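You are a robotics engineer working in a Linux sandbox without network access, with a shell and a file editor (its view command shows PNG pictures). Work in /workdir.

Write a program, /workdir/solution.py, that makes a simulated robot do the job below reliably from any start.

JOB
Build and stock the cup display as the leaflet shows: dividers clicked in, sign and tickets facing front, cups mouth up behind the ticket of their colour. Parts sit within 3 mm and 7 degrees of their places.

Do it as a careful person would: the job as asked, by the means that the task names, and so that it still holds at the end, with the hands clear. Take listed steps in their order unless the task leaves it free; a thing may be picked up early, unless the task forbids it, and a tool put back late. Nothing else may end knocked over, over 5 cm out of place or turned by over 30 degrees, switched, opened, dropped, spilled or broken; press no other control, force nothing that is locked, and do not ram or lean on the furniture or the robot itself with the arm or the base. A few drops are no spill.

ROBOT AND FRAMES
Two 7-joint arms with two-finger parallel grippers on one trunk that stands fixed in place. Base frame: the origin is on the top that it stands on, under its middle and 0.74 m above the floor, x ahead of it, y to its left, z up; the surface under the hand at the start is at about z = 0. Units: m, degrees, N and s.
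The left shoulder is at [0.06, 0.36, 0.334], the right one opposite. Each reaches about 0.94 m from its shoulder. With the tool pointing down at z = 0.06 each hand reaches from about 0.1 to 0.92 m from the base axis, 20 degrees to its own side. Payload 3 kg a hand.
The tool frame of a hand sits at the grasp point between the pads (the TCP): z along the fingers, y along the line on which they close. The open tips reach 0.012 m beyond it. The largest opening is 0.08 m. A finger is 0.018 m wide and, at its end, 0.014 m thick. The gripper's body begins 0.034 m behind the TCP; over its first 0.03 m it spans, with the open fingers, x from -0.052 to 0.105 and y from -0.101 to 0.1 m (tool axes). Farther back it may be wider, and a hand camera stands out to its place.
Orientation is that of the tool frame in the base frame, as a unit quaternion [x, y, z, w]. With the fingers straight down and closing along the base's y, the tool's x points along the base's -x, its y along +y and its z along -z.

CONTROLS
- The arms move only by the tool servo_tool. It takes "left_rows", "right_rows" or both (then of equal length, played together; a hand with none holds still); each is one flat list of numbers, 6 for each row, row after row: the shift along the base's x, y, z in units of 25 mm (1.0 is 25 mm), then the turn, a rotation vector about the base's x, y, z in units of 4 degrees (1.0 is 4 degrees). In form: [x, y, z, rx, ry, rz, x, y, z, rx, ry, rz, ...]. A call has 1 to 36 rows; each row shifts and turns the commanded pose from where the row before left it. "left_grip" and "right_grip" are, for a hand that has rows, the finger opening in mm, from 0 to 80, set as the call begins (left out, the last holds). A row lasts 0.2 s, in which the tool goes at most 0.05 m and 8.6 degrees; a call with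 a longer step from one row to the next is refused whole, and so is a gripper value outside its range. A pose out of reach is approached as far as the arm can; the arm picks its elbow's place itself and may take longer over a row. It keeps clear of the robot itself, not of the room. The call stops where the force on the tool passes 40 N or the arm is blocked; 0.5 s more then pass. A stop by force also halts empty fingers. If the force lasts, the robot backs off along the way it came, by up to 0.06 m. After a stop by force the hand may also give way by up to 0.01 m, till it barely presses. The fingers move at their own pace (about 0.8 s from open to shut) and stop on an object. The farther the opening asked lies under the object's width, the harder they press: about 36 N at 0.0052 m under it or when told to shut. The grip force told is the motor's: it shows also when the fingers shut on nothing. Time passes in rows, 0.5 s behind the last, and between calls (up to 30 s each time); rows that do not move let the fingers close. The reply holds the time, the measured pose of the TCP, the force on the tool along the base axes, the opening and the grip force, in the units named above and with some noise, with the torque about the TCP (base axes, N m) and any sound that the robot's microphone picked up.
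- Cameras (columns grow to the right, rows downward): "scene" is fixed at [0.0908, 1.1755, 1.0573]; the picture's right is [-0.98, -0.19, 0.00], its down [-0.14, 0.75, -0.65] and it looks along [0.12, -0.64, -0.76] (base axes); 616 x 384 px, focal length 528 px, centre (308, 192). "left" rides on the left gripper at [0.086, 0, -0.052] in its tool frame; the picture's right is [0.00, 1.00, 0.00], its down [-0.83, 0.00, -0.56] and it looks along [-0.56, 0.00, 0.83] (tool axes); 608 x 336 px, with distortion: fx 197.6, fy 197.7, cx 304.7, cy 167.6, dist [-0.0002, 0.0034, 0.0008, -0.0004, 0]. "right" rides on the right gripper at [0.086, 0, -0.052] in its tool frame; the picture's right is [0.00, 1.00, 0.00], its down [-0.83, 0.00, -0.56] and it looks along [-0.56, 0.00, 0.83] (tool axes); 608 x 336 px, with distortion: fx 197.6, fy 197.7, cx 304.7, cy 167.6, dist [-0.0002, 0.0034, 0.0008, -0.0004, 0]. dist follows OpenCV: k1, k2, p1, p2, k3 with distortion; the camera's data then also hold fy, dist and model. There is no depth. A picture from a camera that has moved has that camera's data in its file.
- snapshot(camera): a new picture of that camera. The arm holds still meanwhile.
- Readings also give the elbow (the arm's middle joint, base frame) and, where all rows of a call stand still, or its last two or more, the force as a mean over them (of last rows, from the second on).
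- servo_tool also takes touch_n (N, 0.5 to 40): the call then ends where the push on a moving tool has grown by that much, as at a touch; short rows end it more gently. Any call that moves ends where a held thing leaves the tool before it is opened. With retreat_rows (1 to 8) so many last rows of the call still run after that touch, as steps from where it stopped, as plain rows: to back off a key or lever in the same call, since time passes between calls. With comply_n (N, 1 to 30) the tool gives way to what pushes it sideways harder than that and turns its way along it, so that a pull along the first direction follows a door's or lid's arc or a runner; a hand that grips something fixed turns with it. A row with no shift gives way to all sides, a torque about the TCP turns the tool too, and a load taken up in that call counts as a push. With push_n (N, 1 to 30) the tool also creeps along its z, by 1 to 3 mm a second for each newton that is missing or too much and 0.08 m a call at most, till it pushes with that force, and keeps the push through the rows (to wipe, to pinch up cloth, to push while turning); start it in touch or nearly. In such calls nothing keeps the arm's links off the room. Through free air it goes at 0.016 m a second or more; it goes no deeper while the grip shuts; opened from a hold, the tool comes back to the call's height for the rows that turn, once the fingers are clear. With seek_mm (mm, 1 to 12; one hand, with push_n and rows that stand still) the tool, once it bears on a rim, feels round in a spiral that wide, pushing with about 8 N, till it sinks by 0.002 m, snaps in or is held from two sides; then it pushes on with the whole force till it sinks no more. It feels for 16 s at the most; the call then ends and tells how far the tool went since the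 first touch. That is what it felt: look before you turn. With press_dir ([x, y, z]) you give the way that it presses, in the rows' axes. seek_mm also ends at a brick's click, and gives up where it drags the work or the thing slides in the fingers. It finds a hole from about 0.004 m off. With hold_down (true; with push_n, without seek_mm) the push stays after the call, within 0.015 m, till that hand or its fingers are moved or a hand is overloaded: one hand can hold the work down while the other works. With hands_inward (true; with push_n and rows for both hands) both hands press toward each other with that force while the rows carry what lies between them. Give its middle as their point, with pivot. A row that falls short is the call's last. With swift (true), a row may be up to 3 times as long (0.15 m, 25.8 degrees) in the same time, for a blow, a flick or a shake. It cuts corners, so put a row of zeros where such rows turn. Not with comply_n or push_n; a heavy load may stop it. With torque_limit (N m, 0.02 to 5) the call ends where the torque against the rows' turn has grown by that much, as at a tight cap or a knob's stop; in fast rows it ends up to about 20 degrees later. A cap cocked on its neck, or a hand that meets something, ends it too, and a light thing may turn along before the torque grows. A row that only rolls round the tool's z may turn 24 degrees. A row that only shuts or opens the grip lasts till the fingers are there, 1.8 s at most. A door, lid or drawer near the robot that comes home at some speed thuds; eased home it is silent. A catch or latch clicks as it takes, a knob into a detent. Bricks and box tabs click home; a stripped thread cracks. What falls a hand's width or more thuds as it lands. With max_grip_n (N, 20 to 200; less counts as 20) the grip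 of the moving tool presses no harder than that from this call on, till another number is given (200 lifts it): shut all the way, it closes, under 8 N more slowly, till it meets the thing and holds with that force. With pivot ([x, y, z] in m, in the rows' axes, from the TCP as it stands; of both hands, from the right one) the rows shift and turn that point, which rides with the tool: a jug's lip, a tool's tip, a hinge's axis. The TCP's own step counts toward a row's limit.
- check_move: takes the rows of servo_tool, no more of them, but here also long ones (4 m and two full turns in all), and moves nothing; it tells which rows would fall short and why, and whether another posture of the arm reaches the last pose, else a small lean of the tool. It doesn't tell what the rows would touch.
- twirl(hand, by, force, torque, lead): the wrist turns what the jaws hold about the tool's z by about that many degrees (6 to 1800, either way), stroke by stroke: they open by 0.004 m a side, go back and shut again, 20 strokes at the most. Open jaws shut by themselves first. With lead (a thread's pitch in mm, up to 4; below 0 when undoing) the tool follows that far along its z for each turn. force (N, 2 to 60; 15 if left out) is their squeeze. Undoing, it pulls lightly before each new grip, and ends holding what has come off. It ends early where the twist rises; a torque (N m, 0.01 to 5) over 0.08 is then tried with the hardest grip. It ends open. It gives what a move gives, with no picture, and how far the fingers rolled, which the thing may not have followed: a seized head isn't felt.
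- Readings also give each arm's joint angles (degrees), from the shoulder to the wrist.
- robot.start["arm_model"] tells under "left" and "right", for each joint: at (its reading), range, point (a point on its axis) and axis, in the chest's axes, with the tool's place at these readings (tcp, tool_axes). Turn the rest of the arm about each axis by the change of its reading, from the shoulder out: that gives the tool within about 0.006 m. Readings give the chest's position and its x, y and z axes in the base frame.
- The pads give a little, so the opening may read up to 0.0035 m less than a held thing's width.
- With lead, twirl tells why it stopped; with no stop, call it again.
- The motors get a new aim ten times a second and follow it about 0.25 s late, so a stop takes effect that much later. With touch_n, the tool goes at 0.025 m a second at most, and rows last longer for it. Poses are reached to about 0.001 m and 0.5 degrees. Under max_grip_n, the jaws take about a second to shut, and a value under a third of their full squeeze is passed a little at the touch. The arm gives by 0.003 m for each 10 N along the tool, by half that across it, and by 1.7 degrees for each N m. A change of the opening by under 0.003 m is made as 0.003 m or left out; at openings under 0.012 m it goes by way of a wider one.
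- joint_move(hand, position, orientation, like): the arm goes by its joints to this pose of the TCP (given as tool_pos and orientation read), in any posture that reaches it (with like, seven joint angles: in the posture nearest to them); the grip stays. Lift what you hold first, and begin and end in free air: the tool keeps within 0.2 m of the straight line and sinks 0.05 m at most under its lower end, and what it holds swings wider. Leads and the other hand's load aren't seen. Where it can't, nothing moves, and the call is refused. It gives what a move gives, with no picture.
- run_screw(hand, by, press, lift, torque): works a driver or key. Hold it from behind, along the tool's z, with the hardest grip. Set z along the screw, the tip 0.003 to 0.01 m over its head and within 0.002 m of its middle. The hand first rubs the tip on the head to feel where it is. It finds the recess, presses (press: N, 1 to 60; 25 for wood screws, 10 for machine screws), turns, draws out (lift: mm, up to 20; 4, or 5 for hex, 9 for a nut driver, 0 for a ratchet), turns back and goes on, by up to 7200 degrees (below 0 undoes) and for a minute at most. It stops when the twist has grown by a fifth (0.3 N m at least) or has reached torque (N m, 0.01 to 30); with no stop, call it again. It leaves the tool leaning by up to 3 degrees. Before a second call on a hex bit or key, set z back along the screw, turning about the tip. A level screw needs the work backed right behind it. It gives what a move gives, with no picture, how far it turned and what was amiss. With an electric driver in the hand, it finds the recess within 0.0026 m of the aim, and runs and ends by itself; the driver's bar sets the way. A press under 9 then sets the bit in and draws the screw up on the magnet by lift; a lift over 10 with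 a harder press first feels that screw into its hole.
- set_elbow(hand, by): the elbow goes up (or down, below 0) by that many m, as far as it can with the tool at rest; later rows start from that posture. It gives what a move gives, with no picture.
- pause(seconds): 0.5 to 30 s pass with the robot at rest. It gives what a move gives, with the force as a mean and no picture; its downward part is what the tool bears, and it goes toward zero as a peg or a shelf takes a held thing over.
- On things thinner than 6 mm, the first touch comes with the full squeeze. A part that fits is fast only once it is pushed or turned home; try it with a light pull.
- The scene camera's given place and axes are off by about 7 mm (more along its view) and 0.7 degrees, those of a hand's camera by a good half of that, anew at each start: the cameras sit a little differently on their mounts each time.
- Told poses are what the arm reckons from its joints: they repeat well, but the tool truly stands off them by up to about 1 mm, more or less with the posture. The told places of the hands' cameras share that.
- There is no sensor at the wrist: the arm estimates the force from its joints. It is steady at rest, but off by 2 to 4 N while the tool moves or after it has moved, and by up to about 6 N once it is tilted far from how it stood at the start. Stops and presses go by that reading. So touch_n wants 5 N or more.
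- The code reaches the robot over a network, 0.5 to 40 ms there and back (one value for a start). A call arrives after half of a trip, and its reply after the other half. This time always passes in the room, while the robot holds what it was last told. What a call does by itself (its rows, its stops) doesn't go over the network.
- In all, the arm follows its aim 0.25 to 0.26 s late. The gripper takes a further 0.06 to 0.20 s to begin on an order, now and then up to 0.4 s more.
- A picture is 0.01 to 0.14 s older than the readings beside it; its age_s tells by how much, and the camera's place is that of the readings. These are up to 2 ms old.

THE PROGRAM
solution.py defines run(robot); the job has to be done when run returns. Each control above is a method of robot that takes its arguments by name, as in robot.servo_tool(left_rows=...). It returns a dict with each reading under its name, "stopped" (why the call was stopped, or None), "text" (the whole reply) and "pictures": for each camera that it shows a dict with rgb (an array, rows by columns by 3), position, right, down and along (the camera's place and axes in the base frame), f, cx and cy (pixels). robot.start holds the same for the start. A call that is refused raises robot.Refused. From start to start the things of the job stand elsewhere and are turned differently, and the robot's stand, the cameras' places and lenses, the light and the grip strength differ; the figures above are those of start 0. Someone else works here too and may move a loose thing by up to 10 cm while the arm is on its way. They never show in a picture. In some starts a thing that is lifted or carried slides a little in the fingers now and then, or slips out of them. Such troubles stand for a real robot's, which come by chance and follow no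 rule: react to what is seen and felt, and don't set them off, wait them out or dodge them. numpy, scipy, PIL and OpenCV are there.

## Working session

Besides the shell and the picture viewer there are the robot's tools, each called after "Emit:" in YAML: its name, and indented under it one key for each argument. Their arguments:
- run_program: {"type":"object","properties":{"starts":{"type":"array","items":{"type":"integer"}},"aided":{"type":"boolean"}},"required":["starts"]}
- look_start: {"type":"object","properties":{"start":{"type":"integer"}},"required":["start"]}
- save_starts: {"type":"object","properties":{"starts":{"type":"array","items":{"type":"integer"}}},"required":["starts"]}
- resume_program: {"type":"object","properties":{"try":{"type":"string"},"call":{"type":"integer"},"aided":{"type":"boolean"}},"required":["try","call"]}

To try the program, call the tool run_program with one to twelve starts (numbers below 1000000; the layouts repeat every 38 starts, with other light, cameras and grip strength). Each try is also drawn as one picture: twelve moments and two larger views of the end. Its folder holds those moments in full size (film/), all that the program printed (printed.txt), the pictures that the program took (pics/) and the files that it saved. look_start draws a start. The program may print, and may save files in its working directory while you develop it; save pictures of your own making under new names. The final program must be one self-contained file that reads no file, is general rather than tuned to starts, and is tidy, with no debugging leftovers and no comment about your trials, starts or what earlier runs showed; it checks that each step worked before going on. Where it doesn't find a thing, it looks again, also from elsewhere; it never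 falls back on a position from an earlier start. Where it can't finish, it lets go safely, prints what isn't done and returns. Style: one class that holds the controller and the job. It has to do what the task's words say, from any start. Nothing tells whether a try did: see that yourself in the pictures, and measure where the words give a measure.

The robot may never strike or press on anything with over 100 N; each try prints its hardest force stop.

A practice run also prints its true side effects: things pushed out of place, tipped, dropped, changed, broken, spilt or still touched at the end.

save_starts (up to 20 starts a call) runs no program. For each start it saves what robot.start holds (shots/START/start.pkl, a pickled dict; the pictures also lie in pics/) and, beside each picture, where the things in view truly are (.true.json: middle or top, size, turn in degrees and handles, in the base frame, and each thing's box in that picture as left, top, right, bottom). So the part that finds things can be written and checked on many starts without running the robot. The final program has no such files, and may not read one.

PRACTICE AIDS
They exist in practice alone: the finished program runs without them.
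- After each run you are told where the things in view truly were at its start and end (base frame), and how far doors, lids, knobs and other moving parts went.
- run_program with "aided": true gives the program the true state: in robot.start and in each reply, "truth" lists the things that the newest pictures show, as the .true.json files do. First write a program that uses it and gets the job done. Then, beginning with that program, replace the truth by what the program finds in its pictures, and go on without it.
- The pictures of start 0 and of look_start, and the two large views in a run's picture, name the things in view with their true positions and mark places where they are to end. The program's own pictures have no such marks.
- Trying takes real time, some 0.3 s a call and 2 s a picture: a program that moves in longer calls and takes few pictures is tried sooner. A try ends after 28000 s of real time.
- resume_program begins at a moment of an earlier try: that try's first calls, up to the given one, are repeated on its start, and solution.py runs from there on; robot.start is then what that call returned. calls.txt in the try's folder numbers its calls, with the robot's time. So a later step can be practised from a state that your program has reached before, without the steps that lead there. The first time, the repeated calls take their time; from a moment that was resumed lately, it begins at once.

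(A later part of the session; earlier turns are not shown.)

```bash
cd /workdir && cat src/a_geom.py src/b_model.py src/c_grasp.py
```

```text
"""Builds and stocks the paper cup display with two arms and their hand cameras.

Poses are 4 x 4 matrices in the base frame, lengths are in metres. A flat part's own frame has
x along its length, y out of its printed face and z up.
"""
import contextlib
import copy
import functools
import itertools
from types import SimpleNamespace

import cv2
import numpy as np
from scipy import fft, ndimage
from scipy.spatial.transform import Rotation

MM = 0.001
FAR = 0.03
HANDS = ("left", "right")
OTHER = {"left": "right", "right": "left"}


# ---------------------------------------------------------------- poses

def frame(position=(0, 0, 0), rotation=np.eye(3)):
    pose = np.eye(4)
    pose[:3, :3], pose[:3, 3] = rotation, position
    return pose


def shift(x=0.0, y=0.0, z=0.0):
    return frame((x, y, z))


def turn(axis, degrees):
    return frame(rotation=Rotation.from_euler(axis, degrees, degrees=True).as_matrix())


def planar(x, y, yaw, z=0.0):
    return shift(x, y, z) @ turn("z", yaw)


def yaw_of(pose):
    return np.degrees(np.arctan2(pose[1, 0], pose[0, 0]))


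def inverse(pose):
    return frame(-pose[:3, :3].T @ pose[:3, 3], pose[:3, :3].T)


def apply(pose, points):
    return np.asarray(points) @ pose[:3, :3].T + pose[:3, 3]


def step_between(start, end):
    """The shift and the rotation vector (degrees) that lead from one pose to another."""
    spin = Rotation.from_matrix(end[:3, :3] @ start[:3, :3].T).as_rotvec(degrees=True)
    return end[:3, 3] - start[:3, 3], spin


def nudged(pose, change):
    """The pose shifted and turned (radians) along its own axes."""
    return pose @ frame(change[:3], Rotation.from_rotvec(change[3:6]).as_matrix())


def dot(a, b):
    return (a * b).sum(-1)


def cross(a, b):
    return a[..., (1, 2, 0)] * b[..., (2, 0, 1)] - a[..., (2, 0, 1)] * b[..., (1, 2, 0)]


def norm(a):
    return np.sqrt(dot(a, a))


def unit(a):
    return a / np.maximum(norm(a), 1e-12)[..., None]


DOWN = turn("y", 180)
FLIPS = [np.eye(4), *(turn(axis, 180) for axis in "xyz")]


# ---------------------------------------------------------------- the arms

# Modified Denavit-Hartenberg rows (a, d, twist in quarter turns) of the right arm, which the left mirrors.
LINKS = ((0, 0.333, 0), (0, 0, -1), (0, 0.316, 1), (0.0825, 0, 1),
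         (-0.0825, 0.384, -1), (0, 0, 1), (0.088, 0, 1), (0, 0.207, 0))
ARM_BASE = np.array([0.06, -0.36, 0.001])
MIRROR = {"right": np.ones(3), "left": np.array([1.0, -1.0, 1.0])}
HAND_MOUNT = np.radians(225)
READING_SIGN = np.array([1, 1, 1, -1, 1, -1, 1])
READING_ZERO = np.array([0, 0, 0, 0, 0, 180, 45])
JOINT_LOW = np.radians([-164, -99, -164, -174, -164, 1, -164])
JOINT_HIGH = np.radians([164, 99, 164, -6, 164, 213, 164])
JOINT_LEVER = np.array([0.8, 0.8, 0.5, 0.5, 0.25, 0.25, 0.15])
RAISED = np.radians([0, -25, 0, -115, 0, 90, 45])

# Spheres that fill the links: link, centre in its frame, radius.
LINK_SPHERES = np.array([
    (0, 0, -.08, 0, .06), (0, 0, -.03, 0, .06), (0, 0, 0, -.12, .06), (0, 0, 0, -.17, .06),
    (0, 0, -.025, -.07, .06), (1, 0, 0, .03, .06), (1, 0, 0, .08, .06), (1, 0, -.12, 0, .06),
    (1, 0, -.17, 0, .06), (1, 0, -.07, .025, .06), (2, 0, 0, -.06, .05), (2, 0, 0, -.1, .06),
    (2, .08, .06, 0, .055), (2, .08, .02, 0, .055), (2, .04, .03, -.035, .055), (3, 0, 0, .02, .055),
    (3, 0, 0, .06, .055), (3, -.08, .095, 0, .06), (3, -.08, .06, 0, .055), (3, -.04, .035, .03, .055),
    (4, 0, .055, 0, .052), (4, 0, .075, 0, .052), (4, 0, 0, -.22, .06), (4, 0, .05, -.18, .05),
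    (4, 0, .075, -.14, .035), (4, 0, .082, -.11, .033), (4, 0, .087, -.08, .033), (4, 0, .09, -.05, .035),
    (5, 0, 0, 0, .055), (5, .088, .035, 0, .05), (5, .088, -.01, 0, .05), (5, .045, 0, 0, .05),
    (6, 0, 0, .08, .048), (6, .045, .045, .083, .028)])
SPHERE_LINK = LINK_SPHERES[:, 0].astype(int)

# Spheres that fill the gripper's body, its side box and the camera: centre in the tool frame, radius.
BODY_SPHERES = np.array(
    [(0, y, z, .021) for y in np.linspace(-.081, .081, 9) for z in (-.055, -.082)]
    + [(x, y, -.044, .010) for y in np.linspace(-.088, .088, 13) for x in (-.008, .008)]
    + [(-.040, y, z, .014) for y in np.linspace(-.034, .034, 5) for z in (-.049, -.066)]
    + [(x, y, -.045, .006) for x in (-.014, .014) for y in (-.096, .096)]
    + [(-.048, y, -.043, .005) for y in (-.039, .039)]
    + [(.090, y, -.058, .021) for y in (-.004, .004)]
    + [(0, 0, -.09, .033), (.04, 0, -.077, .012), (.06, 0, -.069, .012)])
WRIST_SPHERE = np.array([(0, 0, -.12, .01)])

# Spheres that fill one finger, measured from its pad.
FINGER_SPHERES = np.array(
    [(x, y, .008, .004) for x in (-.005, .005) for y in (.004, .010)]
    + [(x, y, z, r) for x in (-.002, .002) for y, z, r in (
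        (.007, .002, .007), (.007, -.004, .007), (.0105, -.014, .008), (.014, -.022, .009), (.018, -.03, .01))])


def hand_spheres(opening):
    finger = FINGER_SPHERES + (0, opening / 2, 0, 0)
    return np.vstack([BODY_SPHERES, finger, finger * (1, -1, 1, 1)])


LINK_OFFSETS = np.array([turn("x", 90 * twist) @ shift(a, 0, d) for a, d, twist in LINKS])


def link_frames(hand, joints):
    """Axes and origins of the seven links and the tool for each row of joint angles."""
    angles = np.c_[np.atleast_2d(joints), np.full(np.size(joints) // 7, -HAND_MOUNT)].T[..., None]
    cos, sin, mirror = np.cos(angles), np.sin(angles), MIRROR[hand]
    poses = np.repeat(LINK_OFFSETS[:, None], angles.shape[1], 1)
    x, y = LINK_OFFSETS[:, None, :, 0], LINK_OFFSETS[:, None, :, 1]
    poses[..., 0], poses[..., 1] = cos * x + sin * y, cos * y - sin * x
    for link in range(1, 8):
        poses[link] = poses[link - 1] @ poses[link]
    poses = poses.swapaxes(0, 1)
    axes = poses[..., :3, :3] * mirror[:, None]
    axes[:, -1] *= mirror
    return axes, (poses[..., :3, 3] + ARM_BASE) * mirror


def tool_pose(hand, joints):
    axes, origins = link_frames(hand, joints)
    return frame(origins[0, -1], axes[0, -1])


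def arm_spheres(hand, joints, on_tool):
    """Centres (posture, sphere, 3) and radii of the links' spheres and of those riding on the tool."""
    axes, origins = link_frames(hand, joints)
    links = origins[:, SPHERE_LINK] + np.einsum("nkij,kj->nki", axes[:, SPHERE_LINK], LINK_SPHERES[:, 1:4])
    riding = origins[:, -1:] + on_tool[:, :3] @ axes[:, -1].transpose(0, 2, 1)
    return np.concatenate([links, riding], 1), np.r_[LINK_SPHERES[:, 4], on_tool[:, 3]]


def tool_track(hand, way):
    """The places that the tool passes when the joints go straight from each posture to the next."""
    return link_frames(hand, np.linspace(way[:-1], way[1:], 13, axis=1).reshape(-1, 7))[1][:, -1]


def detour(hand, way):
    """How far the tool strays from the straight line between the first and the last of some postures."""
    track = tool_track(hand, way)
    line = np.linspace(track[0], track[-1], 40)
    return norm(track[:, None] - line).min(1).max()


def limit_gap(joints):
    return np.minimum(joints - JOINT_LOW, JOINT_HIGH - joints).min(-1)


def postures(hand, pose, count=140):
    """Joint angles that reach the tool pose, solved in closed form for a range of last joint angles."""
    mirror = MIRROR[hand]
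    position, axes = pose[:3, 3] * mirror, pose[:3, :3] * mirror[:, None] * mirror
    q7 = np.linspace(JOINT_LOW[6], JOINT_HIGH[6], count)
    roll = (q7 - HAND_MOUNT)[:, None]
    x6, y6 = np.cos(roll) * axes[:, 0] - np.sin(roll) * axes[:, 1], -axes[:, 2]
    y5 = -cross(x6, y6)
    to_shoulder = ARM_BASE + (0, 0, 0.333) - position - 0.207 * y6 + 0.088 * x6
    upper, fore = np.hypot(0.316, 0.0825), np.hypot(0.384, 0.0825)
    along_x, along_y = dot(to_shoulder, x6), dot(to_shoulder, y6)
    with np.errstate(invalid="ignore"):
        q4 = np.arccos((upper ** 2 + fore ** 2 - dot(to_shoulder, to_shoulder)) / (2 * upper * fore))
        q4 -= np.pi + np.arctan2(0.0825, 0.316) + np.arctan2(0.0825, 0.384)
        c4, s4 = np.cos(q4), np.sin(q4)
        side = np.sign(0.0825 - 0.0825 * c4 - 0.316 * s4)
        spread = np.arccos((0.0825 * s4 - 0.316 * c4 - 0.384) / np.hypot(along_x, along_y))
    found = []
    for wrist, shoulder in itertools.product((1, -1), repeat=2):
        q6 = (np.arctan2(along_x, along_y) + wrist * spread + 0.5) % (2 * np.pi) - 0.5
        c6, s6 = np.cos(q6)[:, None], np.sin(q6)[:, None]
        x5, z5 = c6 * x6 - s6 * y6, s6 * x6 + c6 * y6
        q5 = np.arctan2(-dot(to_shoulder, y5) * side, dot(to_shoulder, x5) * side)
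        x4 = np.cos(q5)[:, None] * x5 - np.sin(q5)[:, None] * y5
        x3, z3 = c4[:, None] * x4 - s4[:, None] * z5, s4[:, None] * x4 + c4[:, None] * z5
        q2 = shoulder * np.arccos(np.clip(z3[:, 2], -1, 1))
        q1 = np.arctan2(shoulder * z3[:, 1], shoulder * z3[:, 0])
        z2 = np.stack([-np.sin(q1), np.cos(q1), 0 * q1], 1)
        q3 = np.arctan2(dot(x3, z2), dot(x3, cross(z2, z3)))
        found.append(np.stack([q1, q2, q3, q4, q5, q6, q7], 1))
    found = np.vstack(found)
    return found[limit_gap(found) > 0.02]


def follow(hand, joints, goal, steps=2):
    """Where each posture ends when its tool goes straight to the goal, and whether it gets there."""
    joints = np.array(joints, ndmin=2)
    sign = MIRROR[hand][1]
    for left in [*range(steps, 0, -1), 1, 1]:
        axes, origins = link_frames(hand, joints)
        spin = cross(axes[:, -1].swapaxes(1, 2), goal[:3, :3].T).sum(1) / 2
        error = np.hstack([goal[:3, 3] - origins[:, -1], 0.3 * spin])
        pivots = sign * axes[:, :7, :, 2]
        jacobian = np.concatenate([cross(pivots, origins[:, -1:] - origins[:, :7]), 0.3 * pivots], 2)
        damped = jacobian.transpose(0, 2, 1) @ jacobian + 1e-4 * np.eye(6)
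        joints = joints + (jacobian @ np.linalg.solve(damped, error[..., None] / left))[..., 0]
    return joints, norm(error) < 0.5 * MM


# ---------------------------------------------------------------- distances

def solid(pose, half, rounding=0.0):
    """A box whose upright edges may be rounded, as one row of numbers that ends with its bounds."""
    extent = np.abs(pose[:3, :3]) @ half
    return np.r_[inverse(pose)[:3].ravel(), half, rounding, pose[:3, 3] - extent, pose[:3, 3] + extent]


def post(x, y, bottom, top, radius):
    return solid(shift(x, y, (bottom + top) / 2), (radius, radius, (top - bottom) / 2), radius)


def solid_gaps(centres, radii, solids):
    """The gap between each sphere and the nearest solid, up to FAR."""
    solids, flat = np.asarray(solids), centres.reshape(-1, 3)
    sizes = np.broadcast_to(radii, centres.shape[:-1]).ravel()
    near = np.ones((len(flat), len(solids)), bool)
    for axis in range(3):
        along = flat[:, axis, None]
        near &= (along + (sizes + FAR)[:, None] > solids[:, 16 + axis])
        near &= (along - (sizes + FAR)[:, None] < solids[:, 19 + axis])
    sphere, which = np.nonzero(near)
    rows = solids[which]
    to_local, rounding = rows[:, :12].reshape(-1, 3, 4), rows[:, 15]
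    local = np.einsum("nij,nj->ni", to_local[..., :3], flat[sphere]) + to_local[..., 3]
    x, y, z = (np.abs(local) - rows[:, 12:15]).T
    x, y = x + rounding, y + rounding
    level = np.hypot(np.maximum(x, 0), np.maximum(y, 0)) + np.minimum(np.maximum(x, y), 0) - rounding
    distance = np.hypot(np.maximum(level, 0), np.maximum(z, 0)) + np.minimum(np.maximum(level, z), 0)
    gaps = np.full(len(flat), FAR)
    np.minimum.at(gaps, sphere, distance - sizes[sphere])
    return gaps.reshape(centres.shape[:-1])


def sphere_gaps(centres, radii, others, other_radii):
    """The least gap between two sets of spheres, for each posture."""
    centres, others = centres.astype(np.float32), others.astype(np.float32)
    squares = dot(centres, centres)[..., None] + dot(others, others)[..., None, :]
    squares -= 2 * centres @ np.swapaxes(others, -1, -2)
    gaps = np.sqrt(np.maximum(squares, 0)) - (radii[:, None] + other_radii).astype(np.float32)
    return gaps.min((-1, -2), initial=FAR)


# ---------------------------------------------------------------- the room and the kit

TABLE = solid(shift(0.4, 0, -0.5), (2, 2, 0.5))
WALLS = [solid(shift(1.33, 0, 0), (0.5, 2, 2)), solid(shift(-0.95, 0, 0), (0.5, 2, 2)),
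         solid(shift(0, 1.5, 0), (2, 0.45, 2)), solid(shift(0, -1.5, 0), (2, 0.45, 2))]
BENCH = (0.05, -0.6), (0.66, 0.9)
NOT_YET_SEEN = [solid(shift(0.4, 0, 0), (2, 2, 0.16)), solid(shift(1.08, 0, 0), (0.5, 2, 0.28))]
LOW_THINGS = solid(shift(0.4, 0, 0), (2, 2, 0.055))
# The arms' feet and the mast between them, with the berth that the arms keep from them.
ROBOT_SOLIDS = np.array(
    [post(0.06, y, -0.1, 0.16, 0.104) for y in (-0.36, 0.36)]
    + [solid(shift(-0.03, y, 0), (0.09, 0.12, 0.145), 0.03) for y in (-0.36, 0.36)]
    + [post(0, 0, -0.1, 0.07, 0.053), solid(shift(-0.016, 0, 0.087), (0.099, 0.032, 0.023)),
       solid(shift(0, 0, 0.1) @ turn("y", -12.5) @ shift(z=0.5), (0.03, 0.03, 0.5), 0.03)])
ARM_MARGIN = 0.015
TRAVEL_MARGIN = 0.015

SIZE = {"divider": np.array([140, 4, 46]) * MM, "stop": np.array([52, 5, 50]) * MM,
        "ticket": np.array([52, 5, 36]) * MM, "sign": np.array([220, 4, 150]) * MM,
        "cup": np.array([58, 58, 60]) * MM}
SEAT, SLOT_DEPTH = 6 * MM, 13 * MM
LANES = {"red": 70 * MM, "yellow": 0.0, "green": -70 * MM}
DIVIDER_ROWS = np.array([-105, -35, 35, 105]) * MM
SLOT_ROW = {"ticket": -98 * MM, "stop": -76 * MM, "sign": 81 * MM}
CUP_ROWS = (-35 * MM, 35 * MM)
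KIT = {"divider": 4, "stop": 3, "ticket": 3, "cup": 6, "sign": 1}
RACK_SLOTS = {kind: [shift(x * MM, y * MM, 5 * MM + SIZE[kind][2] / 2) for x in (-68, 0, 68)]
              for kind, y in (("ticket", 24), ("stop", -24))}
LIFT = {"divider": 0.07, "stop": 0.06, "ticket": 0.06, "cup": 0.08, "sign": 0.08}
REST_HEIGHT = {"divider": 4 * MM, "stop": 2.5 * MM, "ticket": 2.5 * MM}
USUAL_TILT = {"divider": 6, "stop": 18, "ticket": 18, "cup": 35, "sign": 4}
BACK_OFF = 0.07
ENTRY_PITCH = {"divider": 6.5, "stop": 6.5, "ticket": 6.5, "sign": 4.5}
ENTRY_INSET, RIM_TOUCH = 3.5 * MM, 4 * MM
PROBES = np.array([0, 1.2, -1.2, 2.4, -2.4, 0.6, -0.6, 1.8, -1.8]) * MM
WAGS = np.array([0, 1.4, -1.4, 2.4, -2.4]) * MM
TOLERANCE = {"cup": 1.9 * MM, "ticket": 5 * MM, "sign": 2.6 * MM}
ATTEMPTS = 8

# What each kind of thing fills, as boxes in its own frame: centre, half size and rounding in mm.
SHAPES = {
    "divider": [((0, 0, 0), (70, 2, 23), 0), ((0, 0, -17), (70, 6, 6), 0)],
    "stop": [((0, 0, 0), (26, 2.5, 25), 0)],
    "ticket": [((0, 0, 0), (26, 2.5, 18), 0)],
    "sign": [((0, 0, 0), (110, 2, 75), 0)],
    "cup": [((0, 0, 0), (29, 29, 30), 29)],
    "tray": [((0, 0, 3), (75, 123, 3), 0), ((-88.5, 0, 10), (18.5, 123, 10), 0),
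             ((81.5, 0, 10), (11.5, 123, 10), 0)],
    "rack": [((0, 0, 9), (104, 42, 9), 0)],
    "holder": [((0, 0, 9), (121, 25, 9), 0)],
}


def thing(kind, pose, colour=None, stand=None):
    return SimpleNamespace(kind=kind, pose=pose, colour=colour, place=None, stand=stand, home=pose)


def places_in(tray):
    """Where the leaflet puts each part, in the order of its steps."""
    spots = [("divider", None, 0, y, 0) for y in DIVIDER_ROWS]
    spots += [("stop", None, SLOT_ROW["stop"], y, 90) for y in LANES.values()]
    spots += [("ticket", colour, SLOT_ROW["ticket"], y, 90) for colour, y in LANES.items()]
    spots += [("cup", colour, x, y, 0) for x in CUP_ROWS for colour, y in LANES.items()]
    spots += [("sign", None, SLOT_ROW["sign"], 0, 90)]
    return [SimpleNamespace(kind=kind, colour=colour, lane=y, slotted=kind != "cup", item=None,
                            pose=tray @ planar(x, y, yaw, SEAT + SIZE[kind][2] / 2))
            for kind, colour, x, y, yaw in spots]


def pitched(kind, side, along, across, sink, pitch, wag=0.0):
    """A part's pose in the frame of its place, one lower corner leading and `sink` below the slot's lip."""
    corner = SIZE[kind] / 2 * (side, 0, -1)
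    return (frame(corner + (side * along, across, SLOT_DEPTH)) @ turn("y", side * pitch)
            @ shift(z=-sink) @ turn("z", np.degrees(wag / SIZE[kind][0])) @ frame(-corner))


def slot_offsets(kind, side, pose):
    """The `along`, `across` and `sink` of a pitched pose."""
    corner = SIZE[kind] / 2 * (side, 0, -1)
    offset = apply(pose, corner) - corner
    sink = (SLOT_DEPTH - offset[2]) / pose[2, 2]
    crossing = offset + sink * pose[:3, 2]
    return side * crossing[0], crossing[1], sink


def solids_of(item):
    return [solid(item.pose @ frame(np.array(centre) * MM), np.array(half) * MM, rounding * MM)
            for centre, half, rounding in SHAPES[item.kind]]


def leaflet_solid(foot):
    return solid(foot @ turn("x", 28) @ shift(0, -0.08, 0.155), (0.22, 0.085, 0.16))


def part_spheres(kind, pose):
    """Spheres that fill a part."""
    if kind == "rack":
        grid = [(x, y, 0.012) for x in np.linspace(-0.095, 0.095, 15) for y in (-0.033, 0.033)]
        return np.c_[apply(pose, grid), np.full(len(grid), 0.011)]
    if kind == "cup":
        return np.c_[apply(pose, [(0, 0, -0.006), (0, 0, 0.012)]), (0.03, 0.032)]
    length, _, height = SIZE[kind] / 2 - 5 * MM
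    xs, zs = (np.linspace(-half, half, int(half / 0.011) + 2) for half in (length, height))
    grid = [(x, 0, z) for x in xs for z in zs]
    return np.c_[apply(pose, grid), np.full(len(grid), 7 * MM)]


CAMERA = shift(0.086, 0, -0.052) @ turn("y", -34.2) @ turn("z", 90)


# ---------------------------------------------------------------- grasps

def grasp(pose, width, spare, cost, sides=(1, -1), drop=0.0, release=8 * MM, force=200):
    """A tool pose in the part's frame. Either of `sides` may lead into a slot, to be let go `drop` above its seat."""
    return SimpleNamespace(pose=pose, width=width, opening=width + spare, release=width + release,
                           wide=min(width + 30 * MM, 0.078), cost=cost, sides=sides, drop=drop, force=force)


def usable(kind, holds):
    """The grasps in which the gripper's body keeps off the part, cheapest first."""
    body = solids_of(thing(kind, np.eye(4)))
    return sorted((hold for hold in holds
                   if solid_gaps(apply(hold.pose, BODY_SPHERES[:, :3]), BODY_SPHERES[:, 3], body).min() > 4 * MM),
                  key=lambda hold: hold.cost)


@functools.cache
def grasps_from_above(kind):
    """Grasps of an upright part. Long parts are taken near one end, so that they do not pivot on their leading corner."""
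    length, thickness, height = SIZE[kind]
    found = []
    if kind == "cup":
        for lean, heading, depth, flip in itertools.product((0, 15, -15, 30, -30), range(15, 360, 30), (7, 0), (0, 180)):
            wall = turn("z", heading) @ shift(0, 27 * MM, height / 2 - 1 * MM) @ turn("x", -8) @ shift(z=-depth * MM)
            pose = wall @ turn("y", lean) @ turn("z", flip) @ DOWN
            found.append(grasp(pose, 3 * MM, 10 * MM, abs(lean) / 25 + 0.8 * (depth < 7), release=10 * MM, force=20))
        return usable(kind, found)
    depths = {"divider": (9, 2), "stop": (7,), "ticket": (5,), "sign": (15,)}[kind]
    offsets = {"divider": (25, 15, 40), "sign": (70, 55)}.get(kind, (0, 12))
    for lean, offset, side, depth, spare, flip in itertools.product(
            (0, 12, -12, 24, -24, 36, -36), offsets, (1, -1), depths, (16, 9), (0, 180)):
        if offset or side > 0:
            pose = shift(side * offset * MM, 0, height / 2 - depth * MM) @ turn("y", lean) @ turn("z", flip)
            cost = abs(lean) / 40 + 0.6 * offsets.index(offset) + 0.8 * (depth < depths[0]) + 0.5 * (spare < 16)
            found.append(grasp(pose @ DOWN, thickness, spare * MM, cost, (side,) if offsets[0] else (1, -1)))
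    if kind in ("stop", "ticket"):
        for lean, offset, above, spare, flip in itertools.product(
                (0, 10, -10, 15, -15, 20, -20, 25, -25, 30, -30, 35, -35), (0, 4, -4), (-1, 2.5), (12, 2), (90, -90)):
            pose = shift(0, offset * MM, height / 2 + above * MM) @ turn("x", lean) @ turn("z", flip)
            cost = 0.4 + abs(lean) / 40 + abs(offset) / 8 + 0.5 * (above > 0) + 0.2 * (spare < 12)
            found.append(grasp(pose @ DOWN, length, spare * MM, cost, drop=6 * MM, release=3 * MM, force=30))
    return usable(kind, found)


def grasps_when_fallen(item):
    """Grasps of a flat part that lies on its face, by two edges. One that leans lets the part swing."""
    length, thickness, height = SIZE[item.kind]
    ground = inverse(item.pose) @ planar(*item.pose[:2, 3], yaw_of(item.pose), item.pose[2, 3] - REST_HEIGHT[item.kind])
    ways = [(height, shift(x=offset * MM), abs(offset) / 20) for offset in (0, 15, -15, 30, -30, 42, -42)
            if abs(offset) * MM < length / 2 - 9 * MM]
    ways += [(length, shift(y=offset * MM) @ turn("z", 90), abs(offset) / 20) for offset in (0, 9, -9) if length < 0.07]
    found = []
    for (width, spot, cost), lean, spare, flip in itertools.product(ways, (0, 10, -10), (14, 7), (0, 180)):
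        tips = 12.5 * MM * np.cos(np.radians(lean)) + 9 * MM * np.sin(np.radians(abs(lean)))
        pose = ground @ spot @ shift(z=tips) @ turn("y", lean) @ turn("z", flip) @ DOWN
        found.append(grasp(pose, width, spare * MM, cost + 3 * bool(lean) + (spare < 14)))
    return usable(item.kind, found)


def fingertip_on(end, hold):
    """The tool pose, turned as in the grasp, at which one shut finger rests on the middle of a divider's top."""
    axes = (end @ hold.pose)[:3, :3]
    tip = (np.clip(-0.05 * axes[2, 0], -9 * MM, 9 * MM), 7 * MM, 12 * MM)
    return frame(apply(end, SIZE["divider"] / 2 * UP) - axes @ tip, axes)


def alike(kind, pose):
    """The poses in which a part looks the same."""
    return [pose @ turn("z", angle) for angle in range(0, 360, 30)] if kind == "cup" else [pose]


def upright(item):
    return item.pose[2, 2] > 0.7


def hands_apart(first, second):
    """Whether one hand can come to its grasp and the other can leave its own without their touching."""
    def swept(hold, opening, backs):
        spheres = hand_spheres(opening)
        spheres[:len(BODY_SPHERES), 3] += 5 * MM
        return (np.vstack([apply(hold.pose @ shift(z=-back), spheres[:, :3]) for back in backs]),
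                np.tile(spheres[:, 3], len(backs)))

    backs = (0, 0.015, 0.035)
    return min(sphere_gaps(*swept(first, first.width, (0,)), *swept(second, second.wide, backs)),
               sphere_gaps(*swept(first, first.opening, backs), *swept(second, second.width, (0,)))) > 5 * MM


def meeting_poses(giver, first, second, y):
    """Poses of a part in the air at which both tools point down and toward each other: low and near y to begin with."""
    giving, taking = first.pose[:3, 2], second.pose[:3, 2]
    toward = (0, -1 if giver == "left" else 1, 0)
    facing = Rotation.align_vectors([toward, (0, 0, -1)], [unit(giving - taking), unit(giving + taking + 1e-3)])[0]
    spots = [(np.clip(y, -0.25, 0.25), 0.17), (np.clip(y, -0.15, 0.15), 0.24), (0, 0.36)]
    for (y, z), swing, heading in itertools.product(spots, (20, -10, 50), (0, 30, -30)):
        yield planar(0.38, y, heading, z) @ turn("y", -swing) @ frame(rotation=facing.as_matrix())
```

```bash
cd /workdir && cat src/d_sight.py
```

```text
# ---------------------------------------------------------------- pictures

def view_of(hand, picture, tool, mount, opening, riding):
    """A hand camera's picture in logarithms, with a mask of what the spheres riding on the tool leave free."""
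    image = np.log(cv2.GaussianBlur(np.asarray(picture["rgb"], np.float32), (0, 0), 0.7) + 10)
    view = SimpleNamespace(hand=hand, tool=tool, pose=tool @ mount, image=image, opening=opening,
                           dist=picture.get("dist", np.zeros(5)),
                           focal=np.array([picture["f"], picture.get("fy", picture["f"])]),
                           centre=np.array([picture["cx"], picture["cy"]]))
    view.free = np.pad(np.ones(np.array(image.shape[:2]) - 6, np.uint8), 3)
    centres = apply(inverse(mount), riding[:, :3])
    for (column, row), depth, radius in zip(pixels_of(view, centres), centres[:, 2], riding[:, 3]):
        if depth > 0.03 and column > -500:
            cv2.circle(view.free, (round(column), round(row)), round(view.focal[0] * (radius + 4 * MM) / depth), 0, -1)
    return view


def pixels_of(view, points):
    """Where points in the camera's own frame show in its picture; far outside it if they do not."""
    x, y, z = np.moveaxis(points, -1, 0)
    x, y = x / np.maximum(z, 1e-3), y / np.maximum(z, 1e-3)
    k1, k2, p1, p2, k3 = view.dist
    square = x * x + y * y
    radial = 1 + square * (k1 + square * (k2 + square * k3))
    bent = np.stack([x * radial + 2 * p1 * x * y + p2 * (square + 2 * x * x),
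                     y * radial + 2 * p2 * x * y + p1 * (square + 2 * y * y)], -1)
    return np.where(((z > 0.01) & (square < 4))[..., None], view.centre + view.focal * bent, -1000)


def project(view, points):
    return pixels_of(view, apply(inverse(view.pose), points))


def sampled(image, pixels):
    grid = np.asarray(pixels, np.float32)
    values = cv2.remap(image, grid.reshape(len(grid), -1, 2), None, cv2.INTER_LINEAR)
    return values.reshape(grid.shape[:-1] + image.shape[2:])


# ---------------------------------------------------------------- how things look

# Mixtures of the logarithms of red, green and blue, in units of a contrast that is just plain to see.
LIGHT = np.array([0.5, 0.4, 0.1]) / 0.04
WARM = np.array([1.0, 0.0, -1.0]) / 0.06
PAPER = np.array([0.3, 1.0, -0.3]) / 0.05
CLEAR = np.array([-1.0, 0.7, 0.3]) / 0.01
TINTS = {"red": np.array([10.0, -10.0, 0.0]), "yellow": np.array([3.0, 7.0, -10.0]), "green": np.array([-20.0, 20.0, 0.0])}
# The logarithms of red and of blue over green.
HUES = {"red": (1.1, -0.05), "yellow": (0.3, -1.15), "green": (-0.7, -0.4), None: (0.0, 0.0), "wood": (0.4, -0.5)}
X, Y, UP = np.eye(3)
# The parts of a row that describes one sample of an edge.
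POINT, TANGENT, TOWARD, FACING, ALSO_FACING, TINT = (slice(first, first + 3) for first in range(0, 18, 3))


def edge(start, end, toward, tint, facing=UP, also_facing=None):
    """Samples of a line (mm) across which `tint` rises in the direction `toward`, to a camera on the side `facing`."""
    start, end = np.array(start, float), np.array(end, float)
    count = max(int(min(norm(end - start) / 2, 1.6 * norm(end - start) ** 0.5)), 1)
    points = start + (np.arange(count)[:, None] + 0.5) / count * (end - start)
    rest = np.r_[unit(end - start), toward, facing, facing if also_facing is None else also_facing, tint]
    return np.c_[points * MM, np.tile(rest, (count, 1))]


def outline(corners, tint):
    """Samples round a flat face within which `tint` is higher."""
    normal = unit(cross(corners[1] - corners[0], corners[2] - corners[1]))
    return np.vstack([edge(start, end, cross(normal, unit(end - start)), tint, normal)
                      for start, end in zip(corners, np.roll(corners, -1, 0))])


def rectangle(x, y, z, half_x, half_y):
    return np.array([(x + a * half_x, y + b * half_y, z) for a, b in ((-1, -1), (1, -1), (1, 1), (-1, 1))], float)


def circle(radius, z):
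    angles = np.linspace(0, 2 * np.pi, 48, endpoint=False)
    return np.c_[radius * np.cos(angles), radius * np.sin(angles), np.full(len(angles), z)]


def silhouette(profile, half, tint, above=-np.inf):
    """Samples of the edges of a plate with a convex (x, z) profile, each to be seen where just one of its faces is."""
    starts = np.insert(np.array(profile, float), 1, 0, 1)
    ends, lines = np.roll(starts, -1, 0), []
    normals = unit(cross(Y, ends - starts))
    for (start, end, normal, before), side in itertools.product(zip(starts, ends, normals, np.roll(normals, 1, 0)), (1, -1)):
        lines.append(edge(start - half * Y, start + half * Y, -normal - before, tint, side * normal, -side * before))
        lines += [edge(start + half * face, end + half * face, -normal - face, tint, side * normal, -side * face)
                  for face in (Y, -Y)]
    lines = np.vstack(lines)
    return lines[lines[:, 2] > above * MM]


def ridge(start, end, z):
    """Samples along both sides of the bright top face of a thin upright plate."""
    return np.vstack([edge((start, 2.2 * side, z), (end, 2.2 * side, z), -side * Y, LIGHT) for side in (1, -1)])


def pad_edges(opening):
    """The edges of the dark finger pads, in the tool frame."""
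    inner = opening / 2 / MM
    return np.vstack([line for side in (1, -1) for line in (
        edge((9, side * (inner + 9.05), -4), (9, side * (inner + 9.05), 8), side * Y, LIGHT / 4, X),
        edge((9, side * (inner + 1), 9.6), (9, side * (inner + 8), 9.6), UP, LIGHT / 4, X))])


def moved(edges, pose):
    turned = edges[:, 3:15].reshape(-1, 3) @ pose[:3, :3].T
    return np.c_[apply(pose, edges[:, POINT]), turned.reshape(-1, 12), edges[:, TINT]]


DIVIDER_PROFILE = [(-70, -23), (70, -23), (70, 7), (68.8, 13.1), (65.3, 18.3), (60.1, 21.8), (54, 23),
                   (-62, 23), (-67.5, 20.5), (-70, 15)]


def guise_of(item):
    """The name under which `looks` knows a thing as it is now."""
    name = f"{item.colour} ticket" if item.kind == "ticket" else item.kind
    return name if upright(item) else f"lying {name}"


def block(half, bottom, top):
    return [(-half, bottom), (half, bottom), (half, top), (-half, top)]


@functools.cache
def looks(guise):
    """How a thing rests on the table, the level edges by which it is sought and those by which it is measured."""
    def known(rest, sought, edges=None, yaws=(0, 180), variants=(np.eye(4), turn("z", 180)), merit=0.6):
        return SimpleNamespace(rest=rest, sought=moved(sought, rest), edges=sought if edges is None else edges,
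                               yaws=np.arange(*yaws, 0.2 / np.abs(sought[:, :2]).max()), variants=variants, merit=merit)

    if guise == "tray":
        slots = [rectangle(SLOT_ROW[card] / MM, lane / MM, 18.3, 2.3, 25.8)
                 for card in ("stop", "ticket") for lane in LANES.values()]
        slots.append(rectangle(SLOT_ROW["sign"] / MM, 0, 18.3, 2, 110.2))
        return known(np.eye(4), np.vstack([outline(slot, -LIGHT / 2) for slot in slots]), yaws=(-60, 60), variants=[np.eye(4)])
    if guise == "leaflet":
        corners = np.array([(-212, -30, 10), (-212, 0, 6), (212, 0, 6), (212, -30, 10)])
        foot = np.vstack([edge(start, end, cross(unit(end - start), UP), PAPER) for start, end in zip(corners, corners[1:])])
        return known(np.eye(4), foot, yaws=(60, 120), variants=[np.eye(4)], merit=0.5)
    if guise == "cup":
        rim = np.vstack([outline(circle(29.6, 29.5), LIGHT), outline(circle(25.7, 29.5), -LIGHT)])
        return known(shift(z=0.03), rim, yaws=(0, 1), variants=[np.eye(4)], merit=0.5)
    if guise == "lying divider":
        face = np.array([(x, 6 if z < 0 else 2, z) for x, z in DIVIDER_PROFILE[::-1]])
        grooves = [edge((-68, 6 * side, -16), (68, 6 * side, -16), -UP, LIGHT, side * Y) for side in (1, -1)]
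        foot = silhouette(block(70, -23, -16), 6, LIGHT)
        edges = np.vstack([*grooves, silhouette(DIVIDER_PROFILE, 2, LIGHT, -15), foot[foot[:, 2] < -16.5 * MM]])
        return known(shift(z=4 * MM) @ turn("x", 96), np.vstack([outline(face, LIGHT), grooves[0]]), edges, (0, 360))
    if guise == "divider":
        blade, top = silhouette(DIVIDER_PROFILE, 2, 3 * WARM, -15), ridge(-62, 56, 23)
        foot = silhouette(block(70, -23, -16), 6, 3 * WARM)
        return known(shift(z=0.023), top, np.vstack([top, blade[np.abs(blade[:, 3]) < 1], foot[foot[:, 4] != 0]]),
                     variants=[turn("z", flip) @ shift(x=along * MM) for flip in (0, 180) for along in (-7, 0, 7)])
    if guise == "sign":
        band = outline(np.array([(110, 2, 2), (-110, 2, 2), (-110, 2, 75), (110, 2, 75)]), TINTS["red"])
        top = outline(rectangle(0, 0, 75, 110, 2.2), LIGHT)
        return known(shift(z=0.08), top, np.vstack([top, band]))
    if guise == "rack":
        return known(np.eye(4), outline(rectangle(0, 0, 12, 104, 42), WARM / 2), silhouette(block(104, 0, 18), 42, WARM), merit=0.5)
    colour, _, kind = guise.removeprefix("lying ").rpartition(" ")
    length, thickness, height = SIZE[kind] / MM / 2
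    profile = block(length, -height, height)
    if not guise.startswith("lying"):
        return known(shift(z=height * MM), silhouette(profile, thickness, TINTS.get(colour, -2 * WARM), 14 - height))
    tint = TINTS.get(colour, CLEAR)
    return known(shift(z=thickness * MM) @ turn("x", 90), outline(np.array([(x, thickness, z) for x, z in profile[::-1]]), tint),
                 silhouette(profile, thickness, tint), variants=[np.eye(4)])


# ---------------------------------------------------------------- finding and fitting

def slopes(views, grid, height, tint):
    """The views' mean direction in which a tint rises on a level plane, as complex numbers no longer than one."""
    total, weights = np.zeros(grid[0].shape), 1e-3
    for view in views:
        points = apply(inverse(view.pose), np.dstack([*grid, np.full_like(grid[0], height)])).astype(np.float32)
        pixels = pixels_of(view, points)
        level = sampled(view.image @ np.float32(tint), pixels)
        slope = (cv2.Sobel(level, -1, 0, 1) + 1j * cv2.Sobel(level, -1, 1, 0)) / 8
        weight = sampled(view.free, pixels) * (view.pose[2, 3] - height) ** 2 / dot(points, points) ** 2 / 10
        total, weights = total + weight * slope / np.hypot(np.abs(slope), 1), weights + weight
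    return total / np.maximum(weights, 0.5)


def candidates(views, edges, low, high, yaws, count):
    """The likeliest planar poses of some level edges between two corners, each with its score."""
    cell = 2 * MM
    rim = int(np.abs(edges[:, :2]).max() * 1.2 / cell) + 2
    shape = [fft.next_fast_len(int((b - a) / cell) + 2 * rim + 1) for a, b in zip(low, high)]
    grid = np.array(low, np.float32)[:, None, None] + (np.indices(shape, np.float32) - rim) * cell
    edges = edges[np.abs(edges[:, 5]) < 0.2]
    layers, layer_of = np.unique(np.c_[np.round(edges[:, 2] / cell) * cell, np.abs(edges[:, TINT])], axis=0, return_inverse=True)
    layers = [edges[layer_of.ravel() == index] for index in range(len(layers))]
    spectra = [fft.fft2(slopes(views, grid, layer[:, 2].mean(), layer[0, TINT]).astype(np.complex64)) for layer in layers]
    best, best_yaw = np.zeros(shape), np.zeros(shape)
    for yaw in yaws:
        product = 0
        for layer, spectrum in zip(layers, spectra):
            turned, stamp = moved(layer, turn("z", yaw)), np.zeros(shape, np.complex64)
            rising = unit(turned[:, 6:8]) @ (1, 1j) * np.sign(layer[:, TINT] @ layer[0, TINT])
            np.add.at(stamp, tuple(np.round(turned[:, :2] / cell).astype(int).T), rising)
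            product = product + spectrum * fft.fft2(stamp).conj()
        score = fft.ifft2(product).real / len(edges)
        best_yaw[score > best], best = yaw, np.maximum(best, score)
    inside = (grid[0] >= low[0]) & (grid[0] <= high[0]) & (grid[1] >= low[1]) & (grid[1] <= high[1])
    peaks = np.argwhere(inside & (best > 0) & (best == ndimage.maximum_filter(best * inside, 9)))
    peaks = sorted(map(tuple, peaks), key=lambda peak: -best[peak])[:count]
    return [(best[peak], planar(grid[0][peak], grid[1][peak], best_yaw[peak])) for peak in peaks]


def match(view, edges, pose, reach, masked=True):
    """The edge samples in sight and, for each, the pixel within `reach` metres at which the picture shows it."""
    placed = moved(edges, pose)
    sight = view.pose[:3, 3] - placed[:, POINT]
    pixels = project(view, placed[:, POINT])
    ahead = project(view, placed[:, POINT] + 1e-4 * placed[:, TANGENT]) - pixels
    inward = project(view, placed[:, POINT] + 1e-4 * placed[:, TOWARD]) - pixels
    seen = np.minimum(dot(placed[:, FACING], sight), dot(placed[:, ALSO_FACING], sight)) > 0
    seen &= (sampled(view.free | (not masked), pixels) > 0) & (norm(ahead) > 3e-5 * view.focal[0] / norm(sight))
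    if not seen.any():
        return None
    pixels, ahead, edges, sight = pixels[seen], unit(ahead[seen]), edges[seen], sight[seen]
    normals = ahead[:, ::-1] * (1, -1)
    normals *= np.sign(dot(normals, inward[seen]))[:, None]
    spread = np.clip(reach * view.focal[0] / norm(sight), 1.2, 12)[:, None]
    steps = np.arange(-np.ceil(spread.max()) - 1.5, np.ceil(spread.max()) + 1.6, 0.5)
    lines = pixels[:, None] + steps[:, None] * normals[:, None]
    profile = dot(sum(sampled(view.image, lines + aside * ahead[:, None]) for aside in (-1.2, 0, 1.2)) / 3, edges[:, None, TINT])
    slope, steps = (profile[:, 3:] - profile[:, :-3]) / 1.5, (steps[3:] + steps[:-3]) / 2
    before, peak, after, steps = slope[:, :-2], slope[:, 1:-1], slope[:, 2:], steps[1:-1]
    merit = np.where((peak >= before) & (peak > after) & (np.abs(steps) <= spread + 0.3),
                     np.sqrt(np.maximum(peak, 0)) * np.exp(-(steps / spread) ** 2 / 2), 0)
    best = np.arange(len(merit)), merit.argmax(1)
    offset = steps[best[1]] + 0.25 * (before - after)[best] / np.minimum((before + after - 2 * peak)[best], -1e-6)
    strength = np.where(merit[best] > 0, np.maximum(peak[best], 0), 0)
    offset = np.where(strength > 0, offset, 0)
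    return SimpleNamespace(view=view, points=edges[:, POINT], pixels=pixels + offset[:, None] * normals, normals=normals,
                           weight=strength ** 2 / (strength ** 2 + 0.5), offset=offset, seen=seen)


def misfit(found, pose):
    """How far (pixels) the matched samples lie off, and how that changes as the thing or the camera is nudged."""
    view = found.view
    relative = inverse(view.pose) @ pose
    points = apply(relative, found.points)
    pull = np.c_[found.normals, -dot(found.normals, points[:, :2]) / points[:, 2]] * view.focal[0] / points[:, 2:]
    own = pull @ relative[:3, :3]
    return (dot(found.pixels - pixels_of(view, points), found.normals),
            np.c_[own, cross(found.points, own)], -np.c_[pull, cross(points, pull)])


def robust_step(rows, errors, weights, stiffness, start, noise):
    """The change that best removes the errors, heedless of outliers, against springs that are stretched by `start`."""
    change = np.zeros(rows.shape[1])
    for scale in (4, 2, 1, 1, 1):
        trust = weights / (1 + ((errors - rows @ change) / (scale * noise)) ** 2) ** 2
        change = np.linalg.solve(rows.T * trust @ rows + np.diag(stiffness), rows.T * trust @ errors - stiffness * start)
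    return change


def sliding(pose):
    """The nudges with which a thing slides and turns on a level top."""
    x, y, z = pose[:3, :3]
    return np.array([np.r_[x, 0, 0, 0], np.r_[y, 0, 0, 0], np.r_[0, 0, 0, z * 10]]).T


TUMBLING = np.diag([1, 1, 1, 25, 25, 25])


def freedom_of(guise, pose):
    """The nudges that a thing at rest allows: a cup need not turn, and the sign may lean in its holder."""
    if guise == "cup":
        return sliding(pose)[:, :2]
    return np.c_[sliding(pose), (0, 0, 0, 8, 0, 0)] if guise == "sign" else sliding(pose)


def fitted(views, edges, pose, freedom=None, reaches=(3, 2, 1.5), leeway=5 * MM):
    """The pose near the given one at which the edges fit the views best."""
    freedom = sliding(pose) if freedom is None else freedom
    total = np.zeros(freedom.shape[1])
    for reach in reaches:
        matches = [found for view in views if (found := match(view, edges, pose, reach * MM))]
        if matches:
            errors, rows, _ = (np.concatenate(part) for part in zip(*(misfit(found, pose) for found in matches)))
            weights = np.concatenate([found.weight for found in matches])
            change = robust_step(rows @ freedom, errors, weights, np.full(len(total), leeway ** -2), total, 0.8)
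            pose, total = nudged(pose, freedom @ change), total + change
    return pose


def support(views, edges, pose):
    """The share of the edges in sight that the views bear out, and how much evidence that is."""
    matches = [found for view in views if (found := match(view, edges, pose, 1.5 * MM))]
    nearness = [norm(found.view.pose[:3, 3] - pose[:3, 3]) ** -4 for found in matches]
    shown = sum(near * (found.weight * (np.abs(found.offset) < 1.3)).sum() for near, found in zip(nearness, matches))
    return shown / max(sum(near * len(found.weight) for near, found in zip(nearness, matches)), 1e-9), shown


def align_by_pads(views):
    """Corrects one camera's views roughly, by the finger pads, which stay put in the mean of its pictures."""
    mean, edges = copy.copy(views[0]), pad_edges(views[0].opening)
    mean.image, mean.free, mean.pose = sum(view.image for view in views) / len(views), mean.free | 1, CAMERA
    fits = [fitted([mean], edges, frame(CAMERA[:3, :3] @ offset * MM), np.eye(6)[:, :3], (4, 3, 1.5))
            for offset in itertools.product((0, -5, 5), (0, -5, 5), (0, -7, 7, -14, 14))]
    tool = max(fits, key=lambda fit: support([mean], edges, fit)[0])
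    for view in views:
        view.pose = view.tool @ inverse(tool) @ CAMERA


def calibrated(views, tray):
    """How each camera sits on its hand, from the pads and the tray together, and the tray's pose."""
    mounts = {hand: next((inverse(view.tool) @ view.pose for view in views if view.hand == hand), CAMERA)
              for hand in HANDS}
    stiffness, total = np.r_[np.full(3, 0.05), np.tile(np.repeat((6 * MM, 0.006), 3), 2)] ** -2, np.zeros(15)
    for reach in (5, 4, 3, 2, 2, 1.5):
        blocks = [np.zeros((0, 17))]
        for view in views:
            targets = [(match(view, pad_edges(view.opening), view.tool, 1.5 * MM, masked=False), view.tool,
                        4 / sum(other.hand == view.hand for other in views), 0)]
            if norm(view.pose[:2, 3] - tray[:2, 3]) < 0.3:
                targets.append((match(view, looks("tray").edges, tray, reach * MM), tray, 0.1, 1))
            for found, pose, weight, free in targets:
                if found:
                    errors, own, camera = misfit(found, pose)
                    blocks.append(np.c_[errors, weight * found.weight, free * own @ sliding(pose),
                                        camera * (view.hand == "left"), camera * (view.hand == "right")])
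        table = np.vstack(blocks)
        change = robust_step(table[:, 2:], table[:, 0], table[:, 1], stiffness, total, 0.5 * reach)
        total, tray = total + change, nudged(tray, sliding(tray) @ change[:3])
        mounts = {hand: nudged(mounts[hand], part) for hand, part in zip(HANDS, change[3:].reshape(2, 6))}
        for view in views:
            view.pose = view.tool @ mounts[view.hand]
    return mounts, tray


def measured(views, guise, pose, reaches=(3, 2, 1.5)):
    """The pose near the given one that fits a thing best, with its support."""
    pose = fitted(views, looks(guise).edges, pose, freedom_of(guise, pose), reaches)
    share, evidence = support(views, looks(guise).edges, pose)
    return SimpleNamespace(pose=pose, share=share, evidence=evidence)


def sightings(views, guise, low, high, count, ground=0.0, merit=None):
    """The fits, best first, of the things of one guise that the views show between two corners of a level top."""
    model, found, up = looks(guise), [], shift(z=ground)
    merit = merit or model.merit
    for score, pose in candidates(views, moved(model.sought, up), low, high, model.yaws, count):
        if score > merit - 0.25:
            fit = max((measured(views, guise, up @ pose @ model.rest @ variant, (4, 3, 2, 1.5)) for variant in model.variants),
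                      key=lambda fit: fit.evidence)
            fit.merit = (score + fit.share) / 2
            found.append(fit)
    return sorted((fit for fit in found if fit.merit > merit), key=lambda fit: -fit.merit)


def fallen_sightings(views, name, spot, radius):
    """The fits, best first, of a part that has come to rest near a spot, on the table or the tray, level or askew."""
    kind, found = name.split()[-1], []
    guises = [name, f"lying {name}"] if kind in REST_HEIGHT else [name]
    tilts = [np.eye(4), *(turn(axis, sign * USUAL_TILT[kind]) for axis in "xy" for sign in (1, -1))]
    for guise, ground in itertools.product(guises, (0, SEAT, SEAT + SLOT_DEPTH)):
        edges = looks(guise).edges
        for level in sightings(views, guise, spot - radius, spot + radius, 5, ground, 0.3):
            found.append(SimpleNamespace(pose=level.pose, merit=level.share))
            for tilt in tilts:
                pose = fitted(views, edges, level.pose @ tilt, TUMBLING, (6, 4, 3, 2, 1.5))
                found.append(SimpleNamespace(pose=pose, merit=support(views, edges, pose)[0] - 0.06))
    return sorted(found, key=lambda fit: -fit.merit)


def hues_at(views, points, normals):
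    """The logarithms of red and of blue over green, against the table's grey, wherever the views show the points."""
    found = [np.zeros((0, 2))]
    for view in views:
        pixels = project(view, points)
        seen = (dot(unit(view.pose[:3, 3] - points), normals) > 0.25) & (sampled(view.free, pixels) > 0)
        colours = sampled(view.image, pixels)[seen] - np.median(view.image[::8, ::8], (0, 1))
        found.append(colours[:, ::2] - colours[:, 1:2])
    return np.vstack(found)


def colour_of(views, pose):
    """The colour that a cup's wall mostly shows, if any."""
    points = np.vstack([circle(27, 20), circle(25.5, 10)]) * MM
    hues = hues_at(views, apply(pose, points), (unit(points * (1, 1, 0)) - 0.14 * UP) @ pose[:3, :3].T)
    nearest = norm(hues[:, None] - np.array(list(HUES.values()))).argmin(1)
    votes = np.bincount(nearest, minlength=len(HUES))[:len(LANES)]
    return list(HUES)[votes.argmax()] if votes.max() > 0.25 * len(hues) else None


def label_out(views, pose):
    """Of the poses in which a ticket has the same outline, the one that puts its white label where the views show it."""
    label = np.array([(x, 2.5, z) for x in range(-20, 2, 3) for z in (-3, 1, 5, 9)]) * MM

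    def whiteness(pose):
        return np.sign(0.45 - norm(hues_at(views, apply(pose, label), pose[:3, 1]))).sum()

    return max((pose @ flip for flip in FLIPS if (pose @ flip)[2, 2] > -0.7), key=lambda pose: whiteness(pose) + pose[2, 2])


def nose_found(views, pose):
    """Of the two ways round in which a fallen divider may lie, the one whose rounded corners the views show."""
    edges = looks("lying divider").edges
    corners = edges[(np.abs(edges[:, 3]) > 0.2) & (np.abs(edges[:, 5]) > 0.2)]
    return max((pose, pose @ turn("z", 180)), key=lambda pose: support(views, corners, pose)[0])


def columns_over(views, low, high):
    """The x, y and height of what looks brown or red from wherever it is seen, between two corners of the table."""
    axes = [np.arange(a, b, 0.02) for a, b in zip(low, high)] + [np.arange(0.01, 0.2, 0.015)]
    points = np.stack(np.meshgrid(*axes, indexing="ij"), -1).reshape(-1, len(axes[2]), 3)
    hits, misses = 0, 0
    for view in views:
        warmth = view.image[..., 0] - view.image[..., 1]
        warm = cv2.dilate(np.uint8(warmth - np.median(warmth) > 0.2), np.ones((13, 13), np.uint8))
        pixels = project(view, points)
        seen = sampled(view.free, pixels) * (norm(points - view.pose[:3, 3]) < 0.5)
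        hits, misses = hits + seen * sampled(warm, pixels), misses + seen * sampled(1 - warm, pixels)
    filled = (hits > 1) & (misses == 0)
    return np.c_[points[:, 0, :2], (filled * points[..., 2]).max(1)][filled[:, 0]]


def looking_at(x, y, azimuth=0, lean=12, distance=0.38):
    """The tool pose from which the hand's camera looks down at a spot on the table."""
    return planar(x, y, azimuth) @ turn("y", -lean) @ shift(z=distance) @ turn("y", 34) @ DOWN @ frame(-CAMERA[:3, 3])
```

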